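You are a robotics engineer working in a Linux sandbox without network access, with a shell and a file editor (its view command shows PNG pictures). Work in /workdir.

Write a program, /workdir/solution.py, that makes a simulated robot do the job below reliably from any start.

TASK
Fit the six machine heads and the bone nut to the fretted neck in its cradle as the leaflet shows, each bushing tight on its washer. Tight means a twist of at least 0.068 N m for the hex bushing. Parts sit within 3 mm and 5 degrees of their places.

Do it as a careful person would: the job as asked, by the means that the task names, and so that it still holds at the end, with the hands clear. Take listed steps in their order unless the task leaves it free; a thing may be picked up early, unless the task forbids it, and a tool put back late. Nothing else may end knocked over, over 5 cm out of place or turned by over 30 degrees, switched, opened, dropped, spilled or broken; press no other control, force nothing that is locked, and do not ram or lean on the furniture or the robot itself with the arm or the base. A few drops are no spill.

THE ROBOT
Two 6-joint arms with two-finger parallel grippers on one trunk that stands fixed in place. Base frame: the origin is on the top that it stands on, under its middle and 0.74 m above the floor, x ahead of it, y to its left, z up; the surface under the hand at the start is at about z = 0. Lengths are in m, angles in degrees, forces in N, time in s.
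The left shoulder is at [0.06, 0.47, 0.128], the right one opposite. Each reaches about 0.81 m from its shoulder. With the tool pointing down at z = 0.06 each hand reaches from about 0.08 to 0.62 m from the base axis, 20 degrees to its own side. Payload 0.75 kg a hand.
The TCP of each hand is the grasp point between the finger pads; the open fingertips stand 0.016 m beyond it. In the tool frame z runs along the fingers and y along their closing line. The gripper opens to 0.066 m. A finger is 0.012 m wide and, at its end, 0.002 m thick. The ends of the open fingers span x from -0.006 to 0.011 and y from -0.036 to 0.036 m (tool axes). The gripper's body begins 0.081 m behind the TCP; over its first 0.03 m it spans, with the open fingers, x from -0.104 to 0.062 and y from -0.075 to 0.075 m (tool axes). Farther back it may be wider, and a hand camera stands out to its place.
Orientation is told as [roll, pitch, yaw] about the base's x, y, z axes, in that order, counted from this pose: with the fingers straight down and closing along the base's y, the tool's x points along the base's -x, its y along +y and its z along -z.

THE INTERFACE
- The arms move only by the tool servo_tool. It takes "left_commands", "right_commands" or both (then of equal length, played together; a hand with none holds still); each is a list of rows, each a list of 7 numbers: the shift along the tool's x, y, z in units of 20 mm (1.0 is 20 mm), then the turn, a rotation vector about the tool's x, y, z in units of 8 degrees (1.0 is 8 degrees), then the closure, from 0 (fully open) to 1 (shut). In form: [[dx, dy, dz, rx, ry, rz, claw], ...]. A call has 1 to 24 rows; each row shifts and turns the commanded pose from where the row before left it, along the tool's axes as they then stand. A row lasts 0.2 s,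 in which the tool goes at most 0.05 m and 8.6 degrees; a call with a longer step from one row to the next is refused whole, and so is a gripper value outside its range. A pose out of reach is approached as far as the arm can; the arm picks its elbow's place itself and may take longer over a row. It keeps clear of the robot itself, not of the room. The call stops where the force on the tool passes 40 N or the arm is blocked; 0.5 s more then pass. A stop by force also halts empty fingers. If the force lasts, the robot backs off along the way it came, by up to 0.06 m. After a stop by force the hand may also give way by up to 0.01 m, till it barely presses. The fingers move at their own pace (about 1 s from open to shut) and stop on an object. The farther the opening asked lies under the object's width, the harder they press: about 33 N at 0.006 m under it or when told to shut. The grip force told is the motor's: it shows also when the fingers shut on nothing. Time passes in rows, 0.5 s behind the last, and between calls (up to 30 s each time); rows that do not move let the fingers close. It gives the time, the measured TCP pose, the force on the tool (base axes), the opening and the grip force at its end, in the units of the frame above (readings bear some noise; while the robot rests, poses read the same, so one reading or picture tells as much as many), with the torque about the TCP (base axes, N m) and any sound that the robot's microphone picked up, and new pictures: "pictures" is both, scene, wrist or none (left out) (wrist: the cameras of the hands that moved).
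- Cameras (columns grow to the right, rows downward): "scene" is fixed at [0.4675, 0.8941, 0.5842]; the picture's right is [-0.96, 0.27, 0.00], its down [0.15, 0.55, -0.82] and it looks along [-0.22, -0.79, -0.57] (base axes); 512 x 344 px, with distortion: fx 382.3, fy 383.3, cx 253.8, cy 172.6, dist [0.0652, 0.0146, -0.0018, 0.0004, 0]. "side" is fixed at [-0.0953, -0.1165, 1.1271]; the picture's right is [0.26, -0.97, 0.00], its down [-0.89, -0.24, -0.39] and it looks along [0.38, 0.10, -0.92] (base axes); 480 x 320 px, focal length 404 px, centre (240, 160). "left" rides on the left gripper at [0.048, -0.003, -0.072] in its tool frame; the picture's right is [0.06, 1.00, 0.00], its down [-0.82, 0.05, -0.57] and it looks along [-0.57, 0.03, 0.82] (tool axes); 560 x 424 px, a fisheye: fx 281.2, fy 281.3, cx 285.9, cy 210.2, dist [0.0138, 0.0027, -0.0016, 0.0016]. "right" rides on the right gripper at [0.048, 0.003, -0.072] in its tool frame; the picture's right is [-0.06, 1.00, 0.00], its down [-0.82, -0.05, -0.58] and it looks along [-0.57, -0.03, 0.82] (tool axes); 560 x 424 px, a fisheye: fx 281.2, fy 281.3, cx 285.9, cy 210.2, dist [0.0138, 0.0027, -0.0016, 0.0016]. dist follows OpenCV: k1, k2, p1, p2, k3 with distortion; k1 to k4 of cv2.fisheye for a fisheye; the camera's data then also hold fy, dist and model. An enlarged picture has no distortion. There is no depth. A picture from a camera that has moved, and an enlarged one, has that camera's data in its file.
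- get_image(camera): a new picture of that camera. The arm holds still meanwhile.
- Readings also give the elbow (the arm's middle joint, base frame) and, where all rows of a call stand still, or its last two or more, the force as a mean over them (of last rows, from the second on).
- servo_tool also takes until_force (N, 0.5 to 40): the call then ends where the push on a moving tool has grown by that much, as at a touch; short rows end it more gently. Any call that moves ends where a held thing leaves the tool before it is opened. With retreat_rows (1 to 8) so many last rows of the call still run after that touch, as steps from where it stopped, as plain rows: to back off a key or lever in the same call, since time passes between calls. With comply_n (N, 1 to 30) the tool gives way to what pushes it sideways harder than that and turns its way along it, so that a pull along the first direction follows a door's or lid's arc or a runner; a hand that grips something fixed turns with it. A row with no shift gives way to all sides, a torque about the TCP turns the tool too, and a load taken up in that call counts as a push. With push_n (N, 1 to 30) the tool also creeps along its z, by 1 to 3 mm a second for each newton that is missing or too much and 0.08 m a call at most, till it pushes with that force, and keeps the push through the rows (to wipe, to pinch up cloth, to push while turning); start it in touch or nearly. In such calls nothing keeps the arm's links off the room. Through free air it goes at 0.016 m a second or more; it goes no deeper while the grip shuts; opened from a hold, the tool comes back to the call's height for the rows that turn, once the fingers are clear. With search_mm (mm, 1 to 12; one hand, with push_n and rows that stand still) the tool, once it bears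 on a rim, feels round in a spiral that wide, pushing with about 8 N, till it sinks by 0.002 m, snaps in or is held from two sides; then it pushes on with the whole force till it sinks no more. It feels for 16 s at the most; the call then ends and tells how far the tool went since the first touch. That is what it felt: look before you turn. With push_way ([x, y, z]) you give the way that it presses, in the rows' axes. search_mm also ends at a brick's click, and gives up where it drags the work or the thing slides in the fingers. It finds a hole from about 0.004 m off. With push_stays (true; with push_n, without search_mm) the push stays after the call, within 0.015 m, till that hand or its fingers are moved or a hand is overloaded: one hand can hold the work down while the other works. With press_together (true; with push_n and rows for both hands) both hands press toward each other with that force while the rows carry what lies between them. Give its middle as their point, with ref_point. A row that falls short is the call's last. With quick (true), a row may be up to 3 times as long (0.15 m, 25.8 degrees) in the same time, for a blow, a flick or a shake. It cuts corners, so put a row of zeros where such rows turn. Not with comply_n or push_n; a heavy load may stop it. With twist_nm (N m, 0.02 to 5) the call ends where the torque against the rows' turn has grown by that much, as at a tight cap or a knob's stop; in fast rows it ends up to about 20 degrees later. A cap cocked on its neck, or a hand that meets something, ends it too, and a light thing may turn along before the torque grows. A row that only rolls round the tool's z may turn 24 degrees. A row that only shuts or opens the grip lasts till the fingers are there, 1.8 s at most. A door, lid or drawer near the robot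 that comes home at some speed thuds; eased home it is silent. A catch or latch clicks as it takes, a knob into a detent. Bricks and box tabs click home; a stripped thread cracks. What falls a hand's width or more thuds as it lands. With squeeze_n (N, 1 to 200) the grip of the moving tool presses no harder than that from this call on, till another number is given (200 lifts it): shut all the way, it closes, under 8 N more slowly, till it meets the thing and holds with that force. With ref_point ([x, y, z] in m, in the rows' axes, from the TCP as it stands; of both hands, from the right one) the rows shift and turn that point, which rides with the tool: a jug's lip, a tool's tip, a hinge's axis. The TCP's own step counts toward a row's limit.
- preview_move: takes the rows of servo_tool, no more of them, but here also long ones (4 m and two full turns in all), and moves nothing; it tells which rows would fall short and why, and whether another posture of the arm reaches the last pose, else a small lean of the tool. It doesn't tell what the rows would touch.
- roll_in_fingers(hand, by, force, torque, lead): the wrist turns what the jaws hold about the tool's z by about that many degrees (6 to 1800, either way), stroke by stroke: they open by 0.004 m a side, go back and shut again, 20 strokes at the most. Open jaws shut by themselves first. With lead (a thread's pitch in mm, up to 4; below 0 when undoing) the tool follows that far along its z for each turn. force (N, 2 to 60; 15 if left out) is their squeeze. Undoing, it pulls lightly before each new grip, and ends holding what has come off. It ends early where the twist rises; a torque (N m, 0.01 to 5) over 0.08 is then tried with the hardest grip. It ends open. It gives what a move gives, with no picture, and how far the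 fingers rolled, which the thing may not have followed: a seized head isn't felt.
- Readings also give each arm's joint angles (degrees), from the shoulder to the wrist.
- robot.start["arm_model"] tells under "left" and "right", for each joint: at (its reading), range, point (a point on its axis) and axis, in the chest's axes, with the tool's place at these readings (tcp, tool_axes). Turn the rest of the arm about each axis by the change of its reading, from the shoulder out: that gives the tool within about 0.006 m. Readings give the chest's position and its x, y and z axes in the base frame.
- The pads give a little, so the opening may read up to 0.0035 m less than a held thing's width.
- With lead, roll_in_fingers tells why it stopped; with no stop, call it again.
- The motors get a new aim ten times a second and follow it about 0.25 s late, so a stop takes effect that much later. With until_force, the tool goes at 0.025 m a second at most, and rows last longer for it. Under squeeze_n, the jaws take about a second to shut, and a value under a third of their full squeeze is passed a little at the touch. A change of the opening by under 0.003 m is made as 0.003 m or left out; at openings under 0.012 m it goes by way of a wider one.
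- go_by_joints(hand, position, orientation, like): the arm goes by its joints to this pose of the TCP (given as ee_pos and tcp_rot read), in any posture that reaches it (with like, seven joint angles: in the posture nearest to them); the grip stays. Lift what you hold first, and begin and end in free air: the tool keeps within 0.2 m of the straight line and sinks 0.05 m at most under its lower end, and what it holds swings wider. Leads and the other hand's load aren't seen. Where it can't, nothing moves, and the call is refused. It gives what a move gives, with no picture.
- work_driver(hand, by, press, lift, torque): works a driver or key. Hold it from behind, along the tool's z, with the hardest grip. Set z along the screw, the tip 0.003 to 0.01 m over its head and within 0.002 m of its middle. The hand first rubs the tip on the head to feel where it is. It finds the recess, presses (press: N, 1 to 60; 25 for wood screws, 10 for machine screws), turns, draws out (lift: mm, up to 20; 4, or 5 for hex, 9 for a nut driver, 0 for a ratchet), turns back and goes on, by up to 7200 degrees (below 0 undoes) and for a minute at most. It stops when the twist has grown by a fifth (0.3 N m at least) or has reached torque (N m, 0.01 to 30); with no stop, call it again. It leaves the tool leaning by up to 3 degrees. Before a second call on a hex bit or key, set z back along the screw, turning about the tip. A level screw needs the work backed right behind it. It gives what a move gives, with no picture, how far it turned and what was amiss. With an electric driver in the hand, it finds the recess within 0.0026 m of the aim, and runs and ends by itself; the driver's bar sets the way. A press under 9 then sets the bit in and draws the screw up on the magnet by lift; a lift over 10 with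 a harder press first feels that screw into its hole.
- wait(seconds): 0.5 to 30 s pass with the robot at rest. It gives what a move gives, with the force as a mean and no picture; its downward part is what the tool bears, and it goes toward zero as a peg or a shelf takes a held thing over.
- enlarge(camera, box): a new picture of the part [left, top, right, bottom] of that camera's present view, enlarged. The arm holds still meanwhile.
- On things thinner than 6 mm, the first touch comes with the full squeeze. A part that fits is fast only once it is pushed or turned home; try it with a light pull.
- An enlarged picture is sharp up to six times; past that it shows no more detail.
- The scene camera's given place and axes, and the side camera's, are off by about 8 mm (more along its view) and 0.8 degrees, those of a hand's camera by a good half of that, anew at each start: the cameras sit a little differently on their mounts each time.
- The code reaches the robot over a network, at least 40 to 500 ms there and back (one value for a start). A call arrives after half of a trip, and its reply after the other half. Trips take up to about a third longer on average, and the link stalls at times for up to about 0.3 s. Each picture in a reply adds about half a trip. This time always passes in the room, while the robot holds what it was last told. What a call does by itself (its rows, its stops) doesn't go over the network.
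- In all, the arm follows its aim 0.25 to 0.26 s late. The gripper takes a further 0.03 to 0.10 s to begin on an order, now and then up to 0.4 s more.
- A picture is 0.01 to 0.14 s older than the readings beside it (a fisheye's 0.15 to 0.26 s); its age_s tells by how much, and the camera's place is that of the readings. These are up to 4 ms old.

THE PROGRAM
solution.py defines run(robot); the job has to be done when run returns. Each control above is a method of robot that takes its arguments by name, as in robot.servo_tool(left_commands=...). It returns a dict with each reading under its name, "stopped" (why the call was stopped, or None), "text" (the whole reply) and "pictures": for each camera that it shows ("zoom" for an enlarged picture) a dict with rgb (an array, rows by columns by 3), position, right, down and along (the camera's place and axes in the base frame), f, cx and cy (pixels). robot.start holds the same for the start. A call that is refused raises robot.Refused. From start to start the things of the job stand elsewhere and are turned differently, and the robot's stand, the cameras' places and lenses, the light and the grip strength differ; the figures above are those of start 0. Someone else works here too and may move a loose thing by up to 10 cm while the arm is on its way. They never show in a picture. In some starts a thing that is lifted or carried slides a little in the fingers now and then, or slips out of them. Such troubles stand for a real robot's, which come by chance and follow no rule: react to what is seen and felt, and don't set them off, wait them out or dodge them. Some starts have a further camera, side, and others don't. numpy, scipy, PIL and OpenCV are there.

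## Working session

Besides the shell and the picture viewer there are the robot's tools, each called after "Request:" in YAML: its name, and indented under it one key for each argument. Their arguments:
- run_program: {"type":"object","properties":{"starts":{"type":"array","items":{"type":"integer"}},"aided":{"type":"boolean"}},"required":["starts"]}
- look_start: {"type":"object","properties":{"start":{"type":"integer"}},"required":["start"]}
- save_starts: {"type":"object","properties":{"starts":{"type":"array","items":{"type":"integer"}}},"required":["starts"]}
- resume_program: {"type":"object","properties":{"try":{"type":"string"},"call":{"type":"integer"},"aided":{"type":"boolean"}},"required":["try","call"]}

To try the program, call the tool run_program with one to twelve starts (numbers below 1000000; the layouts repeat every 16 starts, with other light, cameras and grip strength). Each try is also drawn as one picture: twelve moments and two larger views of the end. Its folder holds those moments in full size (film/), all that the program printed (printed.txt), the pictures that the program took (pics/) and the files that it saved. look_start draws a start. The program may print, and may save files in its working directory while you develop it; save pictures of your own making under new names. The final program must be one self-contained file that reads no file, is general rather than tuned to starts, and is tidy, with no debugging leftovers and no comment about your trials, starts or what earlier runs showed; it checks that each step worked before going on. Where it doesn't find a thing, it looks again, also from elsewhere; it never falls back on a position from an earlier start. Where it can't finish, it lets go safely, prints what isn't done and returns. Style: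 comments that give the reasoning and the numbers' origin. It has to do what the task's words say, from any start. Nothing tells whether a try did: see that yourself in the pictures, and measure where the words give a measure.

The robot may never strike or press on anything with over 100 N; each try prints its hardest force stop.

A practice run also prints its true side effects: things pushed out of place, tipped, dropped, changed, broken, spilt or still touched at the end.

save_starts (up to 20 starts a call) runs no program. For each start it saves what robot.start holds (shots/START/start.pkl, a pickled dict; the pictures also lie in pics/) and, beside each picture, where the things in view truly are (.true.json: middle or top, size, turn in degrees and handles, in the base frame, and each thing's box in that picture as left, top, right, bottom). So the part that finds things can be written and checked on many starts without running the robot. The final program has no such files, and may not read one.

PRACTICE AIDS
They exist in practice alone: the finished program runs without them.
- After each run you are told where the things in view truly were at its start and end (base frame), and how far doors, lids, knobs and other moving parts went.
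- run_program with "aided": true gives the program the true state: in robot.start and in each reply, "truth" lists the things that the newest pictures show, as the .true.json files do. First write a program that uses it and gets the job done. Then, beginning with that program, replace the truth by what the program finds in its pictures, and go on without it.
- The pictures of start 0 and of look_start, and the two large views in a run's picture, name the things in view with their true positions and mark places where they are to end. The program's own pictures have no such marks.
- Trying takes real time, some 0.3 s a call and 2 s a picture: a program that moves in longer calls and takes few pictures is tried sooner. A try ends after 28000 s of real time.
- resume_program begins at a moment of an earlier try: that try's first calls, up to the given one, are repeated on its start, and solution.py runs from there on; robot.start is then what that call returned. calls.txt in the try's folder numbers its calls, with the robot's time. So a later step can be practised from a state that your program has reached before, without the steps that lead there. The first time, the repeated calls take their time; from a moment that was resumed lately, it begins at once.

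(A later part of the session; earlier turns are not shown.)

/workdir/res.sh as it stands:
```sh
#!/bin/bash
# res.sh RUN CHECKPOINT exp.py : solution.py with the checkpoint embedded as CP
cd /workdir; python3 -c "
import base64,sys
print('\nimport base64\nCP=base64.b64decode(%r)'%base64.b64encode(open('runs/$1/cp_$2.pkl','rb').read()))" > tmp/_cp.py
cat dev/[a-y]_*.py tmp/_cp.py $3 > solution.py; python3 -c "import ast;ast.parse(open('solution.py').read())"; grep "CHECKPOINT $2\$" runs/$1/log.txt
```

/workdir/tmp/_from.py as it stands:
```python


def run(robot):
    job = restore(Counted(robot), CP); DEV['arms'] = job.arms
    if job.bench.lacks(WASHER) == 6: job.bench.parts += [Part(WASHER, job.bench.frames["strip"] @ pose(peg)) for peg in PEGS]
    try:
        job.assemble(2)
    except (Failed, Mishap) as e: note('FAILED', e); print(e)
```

View /workdir/tmp/a.png

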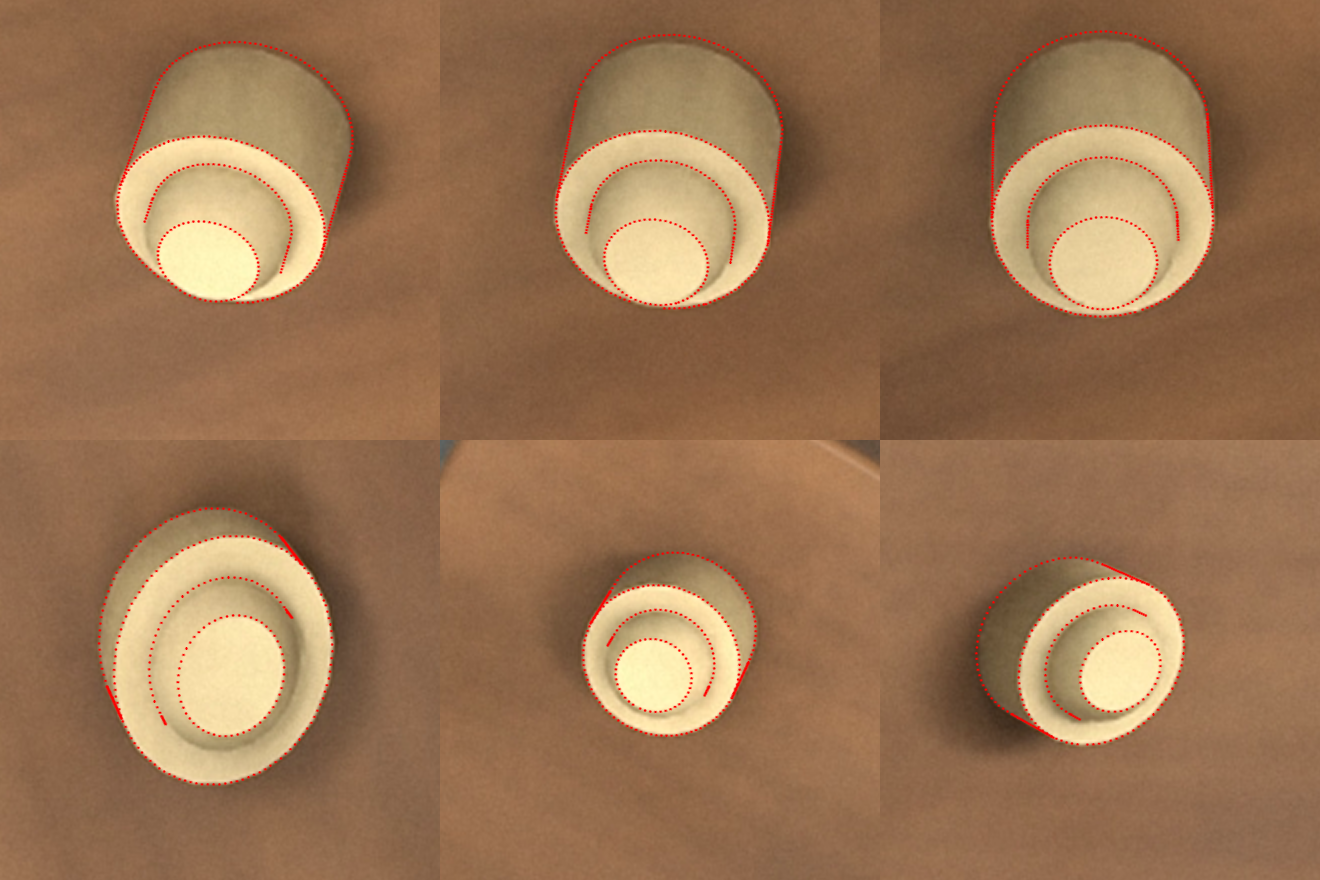

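```bash
cd /workdir; cat mk.sh; cat from.sh; wc -l dev/[a-y]_*.py; cat tmp/full.py; cat tmp/exp.py
```

```text
#!/bin/bash
cd /workdir; cat dev/[a-y]_*.py $1 > solution.py; python3 -c "import ast;ast.parse(open('solution.py').read())"
#!/bin/bash
# from.sh RUN STEP (0 survey, 1-6 heads, 7 neck, 8-13 washers, 14-19 bushings): resume after that step
cd /workdir; sed "s/DONE/$2/" tmp/from.py > tmp/_from.py; ./res.sh $1 $2 tmp/_from.py
    81 dev/a_base.py
   344 dev/b_vision.py
   233 dev/c_arm.py
   144 dev/d_parts.py
    49 dev/e_calib.py
   207 dev/f_find.py
   142 dev/g_bench.py
   102 dev/h_plan.py
   283 dev/i_hands.py
   353 dev/j_job.py
   102 dev/y_note.py
  2040 total


def run(robot):
    dev_run(Job(Counted(robot)))

OFF_PEG = [Grip((0, 0, 0.5), closing, turn(closing, 42) @ -Z, 2.5, 15, 0) for closing in around(15)]


def flip(job, part, grips, lean):
    planner = job.planner(part)
    frame = shifted(part.grounded(), Z * 1.5)
    arm = job.left
    cost, grip = min(((planner.cost(arm, frame @ g.hold, g.gape), g) for g in grips), key=lambda p: p[0])
    if not np.isfinite(cost):
        raise Mishap("no grip")
    job.take(arm, part, grip)
    planner = job.planner()
    points = np.vstack([hand_points(23), apply(inverse(job.hold), WASHER.hull)])
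    tools = [pose(place, tool_axes(yaw, lean)) @ pose(-FINGERTIPS) for place in planner.free_places() for yaw in range(0, 360, 15)]
    tools = [shifted(tool, Z * (1 - apply(tool, points)[:, 2].min())) for tool in tools]
    tool = min(tools, key=lambda t: planner.cost(arm, t, 23, lean=80))
    job.travel(arm, arm.over(tool, FINGERTIPS, HOVER))
    job.descend(arm, tool, FINGERTIPS, 2, 0.8)
    job.at = part.frame
    job.release(arm)
    job.lose(part)


def refind(job, *what):
    job.find_parts([WASHER], job.last_seen)
    if job.bench.lacks(WASHER):
        note("FLIP lost", *what)
        raise Failed("lost")
    part, at = job.bench.parts[0], job.at
    note("FLIP", *what, "tilt", np.degrees(np.arccos(at[2, 2])), "edge", apply(at, WASHER.hull)[:, 2].min(), "->", part.frame[2, 2], "moved", np.linalg.norm((part.frame - at)[:2, 3]))
    return part


def run(robot):
    job = Job(Counted(robot))
    DEV["arms"] = job.arms
    job.attempt(job.survey)
    checkpoint(job, "0")
    variants = [(102, 3, 0), (105, 3, 0), (100, 0, 15), (110, 3, 0)]
    k = int(robot.start["left_ee_pos"][0] * 1e4)
    part = job.bench.loose(WASHER)[0]
    while DEV["t"] < 950:
        try:
            if job.bench.lacks(WASHER):
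                part = refind(job, "after mishap")
            if part.frame[2, 2] > 0:
                flip(job, part, OFF_PEG, 58)
                part = refind(job, "down")
            else:
                job.turn_over(part, *variants[k % 4])
                if job.bench.lacks(WASHER):
                    part = refind(job, "up", variants[k % 4])
                    k += 1
            if part.frame[2, 2] > 0:
                pegs = [p for p in job.bench.loose(WASHER) if p.frame[2, 3] > 10]
                if not pegs:
                    break
                part = pegs[0]
        except Mishap as mishap:
            note("MISHAP", mishap)
            job.recover()
            if job.held:
                job.put_aside()
        except Failed:
            break
```

```bash
cd /workdir; cat dev/j_job.py
```

```text
# ---------------------------------------------------------------- the job

POCKET_DEPTH = 5.0
NECK_SEAT = pose(Z * (11 - POCKET_DEPTH))  # the headstock lies on the 11 mm housings
POST_TOP = 29.0  # over the neck's back, as are the following heights
WASHER_TOP = HEADSTOCK_TOP + 1.5
POST_RINGS = [circle(radius, height) for radius, height in ((3, 16), (3, 21.9), (2.25, 24), (3, 26), (3, 27.6), (2, POST_TOP))]
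POST_TOPS = sum((Shape().stack(POST_RINGS, drawn=[5]).moved(pose(post)) for post in POSTS), Shape())
KNOB = Shape().stack(POST_RINGS[2:], drawn=[2, 3])  # the end of a post, which shows above a bushing
HEADSTOCK_MIDDLE = (0, -10, HEADSTOCK_TOP)
STANDING, HANGING = (3, 3, 3, 0.7, 0.7, 0.7), (3, 3, 5, 0.7, 0.7, 0.7)  # how far the guess of a large thing's pose may be off
SCREWING = np.array([2.0, 0, TIP])  # near the wrist's axis, yet so far onto the pads that they span a flat of the hex


def is_tight(twists):
    """The torque reads with a spread of 0.03 N m, so the mean of three readings has to reach twice the 0.068 N m asked."""
    return len(twists) >= 3 and np.mean(twists[-3:]) > 0.14


class Job(Hands):
    def survey(self):
        self.bench = Bench()
        self.calibrate()
        self.bench.find_wall(*self.find_large(["neck", "strip", "leaflet"], 5))
        self.bench.parts += [Part(WASHER, self.bench.frames["strip"] @ pose(peg)) for peg in PEGS]
        self.find_parts([HEAD, BUSHING, NUT])

    def loose(self, kind):
        """A part of this kind that is still to be fitted."""
        if self.held:
            return self.held
        if self.bench.lacks(kind) and not (self.sought and self.bench.loose(kind)):
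            if kind is WASHER:
                self.find_washers()
            if self.bench.lacks(kind):
                self.find_parts([kind], self.last_seen)
            self.sought = True
        if not self.bench.loose(kind):
            raise Mishap("a %s is not in sight" % kind.name)
        return self.bench.loose(kind)[0]

    def see_large(self, arm, name, spot=(0, 0, 0), radius=70, slack=STANDING, shape=None, without=(), others=()):
        frame = self.bench.frames[name]
        found = self.see(arm, shape or Bench.SHAPES[name], frame, slack, apply(frame, spot), radius, [name, *without], others=others)
        if found.share < 0.65:
            raise Mishap("the %s is not where it was" % name)
        return found.frame

    def see_nest(self, arm, spot=None):
        return self.see_large(arm, "nest")

    def see_neck(self, arm, spot, shape=Bench.SHAPES["neck"] + POST_TOPS, slack=STANDING):
        """The pose of the neck on the heads, whose posts stand within 0.3 mm of the middle of its holes."""
        return self.see_large(arm, "neck", spot, 60, slack, shape, [part for part in self.bench.parts if part.kind is HEAD])

    def put(self, part, work, seats, foot, depth, wide, enough, across=(0, 0, 0)):
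        """Lowers a part into the seat on the work that suits the arms best, and gives the arm and that seat.

        The part's foot meets a rim depth mm before it is home; it has to come within wide mm of its line, and enough mm
        past the rim. The hand lands up to 1 mm off by chance, so a part that stays on the rim is lifted and tried again.
        A slot is too narrow for that: a pressing hand drifts outward, so it lands short and is drawn across the slot.
        """
        frame, see_work = self.bench.frames[work], self.see_nest if work == "nest" else self.see_neck
        goal = self.bring(part, [frame @ seat for seat in seats])
        arm, seat, outward = self.holder, inverse(frame) @ goal, frame[:3, :3] @ across
        outward *= np.sign(outward @ (goal[:3, 3] - arm.shoulder))
        for _ in range(5):
            self.travel(arm, arm.over(goal @ self.hold, apply(inverse(self.hold), foot), depth + 16))
            goal = see_work(arm, seat[:3, 3]) @ seat
            if not self.see_held(arm) and part.kind is not WASHER:  # a washer's thin edges are easily lost among the posts
                raise Mishap("the %s does not show in the fingers" % part.kind.name)
            if not np.isfinite(self.fitness([shifted(goal, Z * 1.5)])[0]):
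                raise Mishap("a %s has shifted in the fingers" % part.kind.name)
            tool, point = shifted(goal, -0.9 * outward) @ self.hold, apply(inverse(self.hold), foot)
            if gap(arm.tool, tool)[1] > 12:
                continue  # the arm's errors change with its posture, so after a large turn it has to look again
            self.descend(arm, arm.over(tool, point, depth), point, wide, 1.3, 2.7)
            sunk = self.sink(arm, point, apply(tool, point), depth)
            if sunk <= enough and outward.any():
                self.check(arm, arm.push(6, 4 * outward))
                sunk = depth - (apply(arm.tool, point) - apply(tool, point))[2]
                note("drawn", sunk, apply(arm.tool, point) - apply(goal, foot), arm.force)
            if sunk > enough:
                self.see_held(arm)  # the hand also sinks where the rim tips the part over in the fingers
                off = inverse(goal) @ part.frame
                miss = apply(off, foot) - foot
                note("sunk", sunk, miss, np.degrees(np.arccos(off[2, 2])))
                if off[2, 2] > np.cos(np.radians(10)) and np.linalg.norm(miss[:2]) < 2.5 and miss[2] < depth - enough + 1:
                    self.release(arm)
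                    return arm, seat
            self.rise(arm, 22 + max(sunk, 0))
        raise Mishap("a %s does not go into its place" % part.kind.name)

    def press(self, spot, force, drag=(0, 0, 0)):
        """Presses on a spot of the neck with shut fingers."""
        planner = self.planner()
        tools = [self.bench.frames["neck"] @ pose(spot, tool_axes(yaw, lean)) @ pose(-FINGERTIPS)
                 for yaw in (0, 90, 180, 270) for lean in (0, 15, 30)]
        arm, tool = min(itertools.product(self.arms, tools), key=lambda way: planner.cost(way[0], shifted(way[1], Z * 5), 0) + way[1][2, 2])
        self.travel(arm, arm.over(tool, FINGERTIPS, HOVER), 30)
        tool = self.see_neck(arm, spot, Bench.SHAPES["neck"], HANGING) @ inverse(self.bench.frames["neck"]) @ tool
        arm.set_opening(0)
        self.descend(arm, shifted(tool, Z * 3), FINGERTIPS, 0.7, 1.2)
        self.check(arm, arm.push(force, drag))
        note("pressed", apply(arm.tool, FINGERTIPS) - apply(tool, FINGERTIPS), arm.force)
        self.rise(arm)

    def fit_head(self, post):
        part, seat = self.loose(HEAD), pose(post - Z * POCKET_DEPTH, turn(Z, 0 if post[0] > 0 else 180))
        arm, _ = self.put(part, "nest", [seat], (0, 0, 0), POCKET_DEPTH, 0.4, 2.5)
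        goal = self.see_nest(arm) @ seat
        seen = self.see_part(arm, part, (2, 2, 2, 5, 5, 5), 4)
        off = inverse(goal) @ part.frame
        note("SEATED head", off[:3, 3], np.degrees(turn_vector(off[:3, :3])))
        # From above, a head's height reads up to 3 mm too great; on the rim it would be 5 mm more.
        if not seen or np.linalg.norm(off[:2, 3]) > 2.5 or off[2, 3] > 4.2 or gap(off, pose())[1] > 7:
            raise Mishap("a machine head does not sit in its pocket")
        part.frame, part.fitted = self.bench.frames["nest"] @ seat, True

    def take_neck(self):
        """The right hand takes the neck by its middle, while the left camera looks at the headstock and the nest."""
        frames, watcher, arm = self.bench.frames, self.left, self.right
        planner, goal, before = self.planner("neck"), frames["nest"] @ NECK_SEAT, frames["neck"]
        grip = NECK.grips[np.argmin(np.minimum(planner.costs(NECK, before), 50)[1] + planner.costs(NECK, goal)[1])]
        self.travel(watcher, watcher.viewpoint(apply(goal, [0, 0, 30]), 230, -75, 15, 15), OPEN)
        self.travel(arm, shifted(before @ grip.hold, Z * 40), grip.gape + 4, alone=False)
        try:
            frames["neck"] = self.see_large(watcher, "neck", HEADSTOCK_MIDDLE, 95, others=[goal, shifted(before, -Z * before[2, 3])])
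        except Mishap:
            self.find_large(["neck"], 3, before[:3, 3])
            raise
        if gap(before, frames["neck"])[0] > 10 or gap(before, frames["neck"])[1] > 3:
            raise Mishap("the neck has been moved")
        if np.linalg.norm((before - goal)[:2, 3]) > 70:  # else it covers the nest
            frames["nest"] = self.see_nest(watcher)
        self.close_on(arm, Part(NECK, self.see_large(arm, "neck", grip.spot, 50, (3, 3, 3, 0.5, 0.5, 1))), grip)

    def watch_neck(self):
        """Sets the hold on the neck from the left camera, and tells how far its holes are off the posts, its angle and its height."""
        frames = self.bench.frames
        frames["neck"] = self.held.frame
        frames["neck"] = self.held.frame = self.see_large(self.left, "neck", HEADSTOCK_MIDDLE, 95, (6, 6, 10, 2, 2, 2), others=self.swung(Y, (3, 6, 10)))
        self.hold = inverse(frames["neck"]) @ self.right.tool
        off = inverse(frames["nest"] @ NECK_SEAT) @ frames["neck"]
        note("neck off", off[:3, 3], np.degrees(turn_vector(off[:3, :3])), self.right.force)
        return np.linalg.norm((apply(off, POSTS) - POSTS)[:, :2], axis=1).max(), gap(off, pose())[1], off[2, 3]

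    def lower_neck(self):
        """The posts are 2 mm thinner than the holes all round, and their tips 1 mm more."""
        arm, start, goal = self.right, self.held.frame, self.bench.frames["nest"] @ NECK_SEAT

        def move(frame, height, wide=np.inf):
            self.check(arm, arm.follow([shifted(frame, Z * height) @ self.hold], step=12))
            seen = self.watch_neck()
            if seen[0] > wide:
                self.check(arm, arm.settle(inverse(self.hold)[:3, 3], apply(goal, Z * height), 0.6, 3, tries=3))
                seen = self.watch_neck()
            return seen

        for frame, height in ((start, 25), (start, (goal - start)[2, 3] + 50), (goal, 50), (goal, 42)):
            move(frame, height)
        for tries in range(8):
            miss, angle, _ = move(goal, 35 + 3 * (tries % 2), 1.3)
            if miss < 1.3 + 0.1 * tries and angle < 1 + 0.1 * tries:
                break
        else:
            raise Mishap("the neck's holes do not come over the posts")
        for height in (28, 20, 13, 7, 1, -2, -5):
            if move(goal, height, 1.1 if height > 5 else np.inf)[2] < 1.5:
                break
        self.release(arm)

    def seat_neck(self):
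        """The holes are only 0.3 mm wider than the heads' collars, so the neck may hang on them till it is pressed and drawn home."""
        frames, drag = self.bench.frames, np.zeros(3)
        for force in (10, 12, 14, 16):
            self.press((0, 20, HEADSTOCK_TOP), force, drag)
            lying, frames["neck"] = frames["neck"], frames["nest"] @ NECK_SEAT
            arm = self.look_across(apply(frames["neck"], Z * HEADSTOCK_TOP), (-60, -90, -30))
            neck = self.see_large(arm, "neck", Z * HEADSTOCK_TOP, 65, HANGING, others=[lying])
            off = inverse(self.see_neck(arm, Z * HEADSTOCK_TOP, POST_TOPS, HANGING)) @ neck
            note("SEATED neck", off[:3, 3], np.degrees(turn_vector(off[:3, :3])), "from nest", (inverse(frames["neck"]) @ neck)[:3, 3])
            if off[2, 3] < 1.7:
                return
            drag, frames["neck"] = -frames["neck"][:3, :2] @ unit(off[:2, 3]) * 4, neck
        raise Mishap("the neck does not lie on the heads")

    def fit_neck(self):
        if not self.held:
            self.take_neck()
        self.lower_neck()
        self.seat_neck()

    def see_on_post(self, arm, part, post, heights, play):
        """Sets the pose of a part that sits on a post at about one of the heights over the neck's back, and gives the picture."""
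        for yaws in ((), (-60, -30), (-120, -90)):
            if yaws:
                arm = self.look_across(apply(self.bench.frames["neck"], post + Z * HEADSTOCK_TOP), yaws)
            neck = self.see_neck(arm, post + Z * HEADSTOCK_TOP)
            view = arm.look(apply(neck, post + Z * (np.mean(heights) + 1)), 14)
            screens = arm.screens() + POST_TOPS.moved(neck).solids + [neck_solids()[0].moved(neck)] * (part.kind is BUSHING)
            found = max((fit([view], part.kind.shape, neck @ pose(post + Z * height, turn(Z, yaw)), (play, play, 1, 2, 2, 15), [screens])
                         for height in heights for yaw in ((0, 20, 40) if part.kind is BUSHING else (0,))), key=lambda one: one.share)
            off = inverse(neck) @ found.frame
            note("ON POST", part.kind.name, found.share, off[:3, 3] - post, np.degrees(turn_vector(off[:3, :3])), view=view, items=[(part.kind.shape, found.frame)], screens=screens)
            if found.share > 0.66:
                part.frame = found.frame
                return view, neck
        self.lose(part)
        raise Mishap("a %s does not show on its post" % part.kind.name)

    def gauge_bushing(self, arm, part, post):
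        """Sets the pose of a bushing on its post, and gives the height of its hex over the washer.

        Its size in the picture tells that only to 2 mm; where the line of sight to it meets the post tells it to 0.3 mm.
        """
        view, neck = self.see_on_post(arm, part, post, np.arange(WASHER_TOP, 29, 2), 0.3)
        knob = fit([view], KNOB, neck @ pose(post), (2, 2, 0.3, 0.3, 0.3, 0.3), hunt=2, reach=1).frame
        eye, top = apply(inverse(knob), [view.frame[:3, 3], apply(part.frame, Z * 4.5)])
        sight = top - eye
        place = eye - sight * (eye[:2] @ sight[:2]) / (sight[:2] @ sight[:2]) - Z * 4.5
        part.frame = pose(apply(knob, place), part.frame[:3, :3])
        note("GAUGE", place)
        return place[2] - WASHER_TOP

    def put_over_post(self, part, post, height, foot, step):
        """Threads a part onto a post, down to a height at which the fingers still clear the headstock, and lets it slide on."""
        seats = [pose(post + Z * height, turn(Z, yaw)) for yaw in range(0, 360, step)]
        return self.put(part, "neck", seats, np.array([0, 0, foot]), POST_TOP - height - foot, 0.4, 4.0)[0]

    def turn_over(self, part, angle=102, low=3, back=0):
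        """Swings an overturned washer past the upright and lets it fall on its underside; from a cramped place it is only moved."""
        def swing(frame, grip):
            spot, tool = apply(frame, grip.spot), frame @ grip.hold
            return [pose(spot + Z * height, turn(tool[:3, 1], -angle * share)) @ pose(-spot) @ tool
                    for share, height in ((0, 2), (0, 25), (0.25, 25), (0.5, 25), (0.75, 25), (1, 30))]

        planner, here = self.planner(part), part.grounded()
        ways = itertools.product([here] + [pose(place) @ WASHER.rests[1] for place in planner.free_places()], self.arms, CORNER_GRIPS)
        frame, arm, grip = min(ways, key=lambda way: 15 * (way[0] is not here) + sum(
            planner.cost(way[1], tool, way[2].gape, 5, 70) for tool in swing(way[0], way[2])))
        note("turning", frame is here, arm.side)
        if frame is not here:
            return self.set_down(self.bring(part, [frame @ pose(rotation=turn(Z, yaw)) for yaw in range(0, 360, 30)]))
        tools, ground = swing(frame, grip)[2:], apply(frame, Z * 1.5)[2]
        self.take(arm, part, grip)
        self.check(arm, arm.follow(tools, rest=1))
        points = apply(tools[-1], np.vstack([hand_points(round(grip.gape)), apply(inverse(self.hold), WASHER.hull)]))
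        tips = apply(tools[-1], FINGERTIPS)[2] - ground - 6.5
        self.descend(arm, shifted(tools[-1], -Z * min(tips, planner.tight.room(points) + low)), FINGERTIPS, 2, 0.8)
        self.at = part.frame
        if back:
            way = -unit(arm.tool[:3, 2] * [1, 1, 0])
            row = np.r_[way @ arm.tool[:3, :3] * back / 20, 0, 0, 0].tolist()
            arm.note(self.robot.servo_tool(**{arm.side + "_commands": [row + [1.0]] * 1 + [row + [1 - grip.gape / OPEN]] * 3}))
            arm.aim, arm.sides = arm.joints.copy(), np.zeros(6)
        self.release(arm)
        self.lose(part)

    def fit_washer(self, post):
        part = self.loose(WASHER)
        self.see_on_post(self.put_over_post(part, post, HEADSTOCK_TOP + 4.5, 0, 30), part, post, [HEADSTOCK_TOP], 1.0)
        part.fitted = True

    def run_down(self, arm, part, height):
        """Screws a bushing on in strokes of the wrist, and tells whether it came tight."""
        seat, flats = part.frame[:3, 3] - Z * height, heading(part.frame[:3, 0])
        for stroke in range(int(height * 360 / 300) + 3):  # the pitch is 1 mm, and a stroke 300 degrees
            back = wrap(heading(arm.tool[:3, 0]) - flats, 60)
            self.check(arm, arm.roll(back - 60 * np.floor((arm.joints[5] + back - LOWEST[5]) / 60)))
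            tips = seat + Z * max(1.6, height - 0.7)
            if stroke:
                self.check(arm, arm.settle(SCREWING, tips, 0.8, 0.6, tries=5))
            else:
                self.descend(arm, shifted(arm.tool, tips - apply(arm.tool, SCREWING)), SCREWING, 0.8, 0.6)
            arm.set_opening(0)
            if arm.sides[1] < 0:  # a shoulder that went up last would creep on, off the hex
                self.check(arm, arm.nudge([0, 0.01, 0]))
            before, twists, at = arm.joints[5], [], apply(arm.tool, SCREWING) - tips
            stop = arm.roll(HIGHEST[5] - before, twist_nm=0.06)
            note("stroke", arm.joints[5] - before, arm.opening, arm.twist(), arm.force, at, apply(arm.tool, SCREWING) - tips)
            while stop and "torque" in stop and len(twists) < 14 and arm.joints[5] < HIGHEST[5] and not is_tight(twists):
                self.check(arm, arm.roll(3))
                twists.append(arm.twist())
            if twists: note("  twists", np.array(twists), arm.opening)
            height, flats, gripped = height - (arm.joints[5] - before) / 360, heading(arm.tool[:3, 0]), 8 < arm.opening < 10.2
            arm.set_opening(22)
            if is_tight(twists) or not gripped:
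                break
        self.rise(arm, 14)
        return gripped and is_tight(twists)

    def fit_bushing(self, post):
        part, arm, tight, neck = self.loose(BUSHING), self.left, False, self.bench.frames["neck"]
        if self.held or np.linalg.norm((part.frame[:3, 3] - apply(neck, post))[:2]) > 5:
            self.put_over_post(part, post, 27, -8.45, 15)
        axes = neck[:3, :3] @ tool_axes(heading(apply(neck, post) - arm.shoulder))
        hover = pose(apply(neck, post + Z * (POST_TOP + TIP + 9)), axes)
        for _ in range(5):
            self.travel(arm, hover, 22, [part])
            height = self.gauge_bushing(arm, part, post)
            if tight and height < 0.7:
                part.fitted = True
                return
            if gap(arm.tool, hover)[0] > 20:
                self.travel(arm, hover, 22, [part])
            tight = self.run_down(arm, part, height)
        raise Mishap("a bushing does not come tight")

    def fit_nut(self):
        part = self.loose(NUT)
        _, seat = self.put(part, "neck", [pose(SLOT, turn(Z, yaw)) for yaw in (0, 180)], (0, 0, 0), FRETBOARD_TOP - SLOT[2], 0.5, 1.5, Y)
        self.press(SLOT + Z * 10, 10)
        arm = self.look_across(apply(self.bench.frames["neck"], SLOT), (-90, -70, -50))
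        part.frame = goal = self.see_neck(arm, SLOT) @ seat
        seen = self.see_part(arm, part, (2, 0.3, 2, 2, 3, 1), 4, [shifted(goal, Z * 4)])  # the slot leaves it 0.3 mm of play
        off = inverse(goal) @ part.frame
        note("SEATED nut", off[:3, 3], np.degrees(turn_vector(off[:3, :3])))
        if not seen or gap(off, pose())[0] > 2.5 or gap(off, pose())[1] > 4.5:
            raise Mishap("the nut does not sit in its slot")
        part.fitted = True

    def steps(self):
        """The leaflet's steps in its order, each with a name."""
        def six(name, step):
            return [("%s %d" % (name, k + 1), functools.partial(step, post)) for k, post in enumerate(POSTS)]
        return [("finding the parts", self.survey), *six("machine head", self.fit_head), ("neck", self.fit_neck),
                *six("washer", self.fit_washer), *six("bushing", self.fit_bushing), ("nut", self.fit_nut)]

    def attempt(self, step):
        """Does a step, trying again after a mishap; a part that has failed twice in the same grip is taken anew."""
        in_hand = 0
        for _ in range(10):
            try:
                if in_hand > 1 and self.held.kind is not NECK:
                    self.put_aside()
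                    in_hand = 0
                return step()
            except Mishap as mishap:
                note("MISHAP", mishap)
                reason = mishap
                self.recover()
                in_hand = in_hand + 1 if self.held else 0
        raise Failed(reason)

    def leave(self):
        """Puts down what is held, and takes the hands clear of the work."""
        if self.held:
            self.put_aside()
        for arm in self.arms:
            self.travel(arm, PARKED[arm.side], OPEN, alone=False)
```

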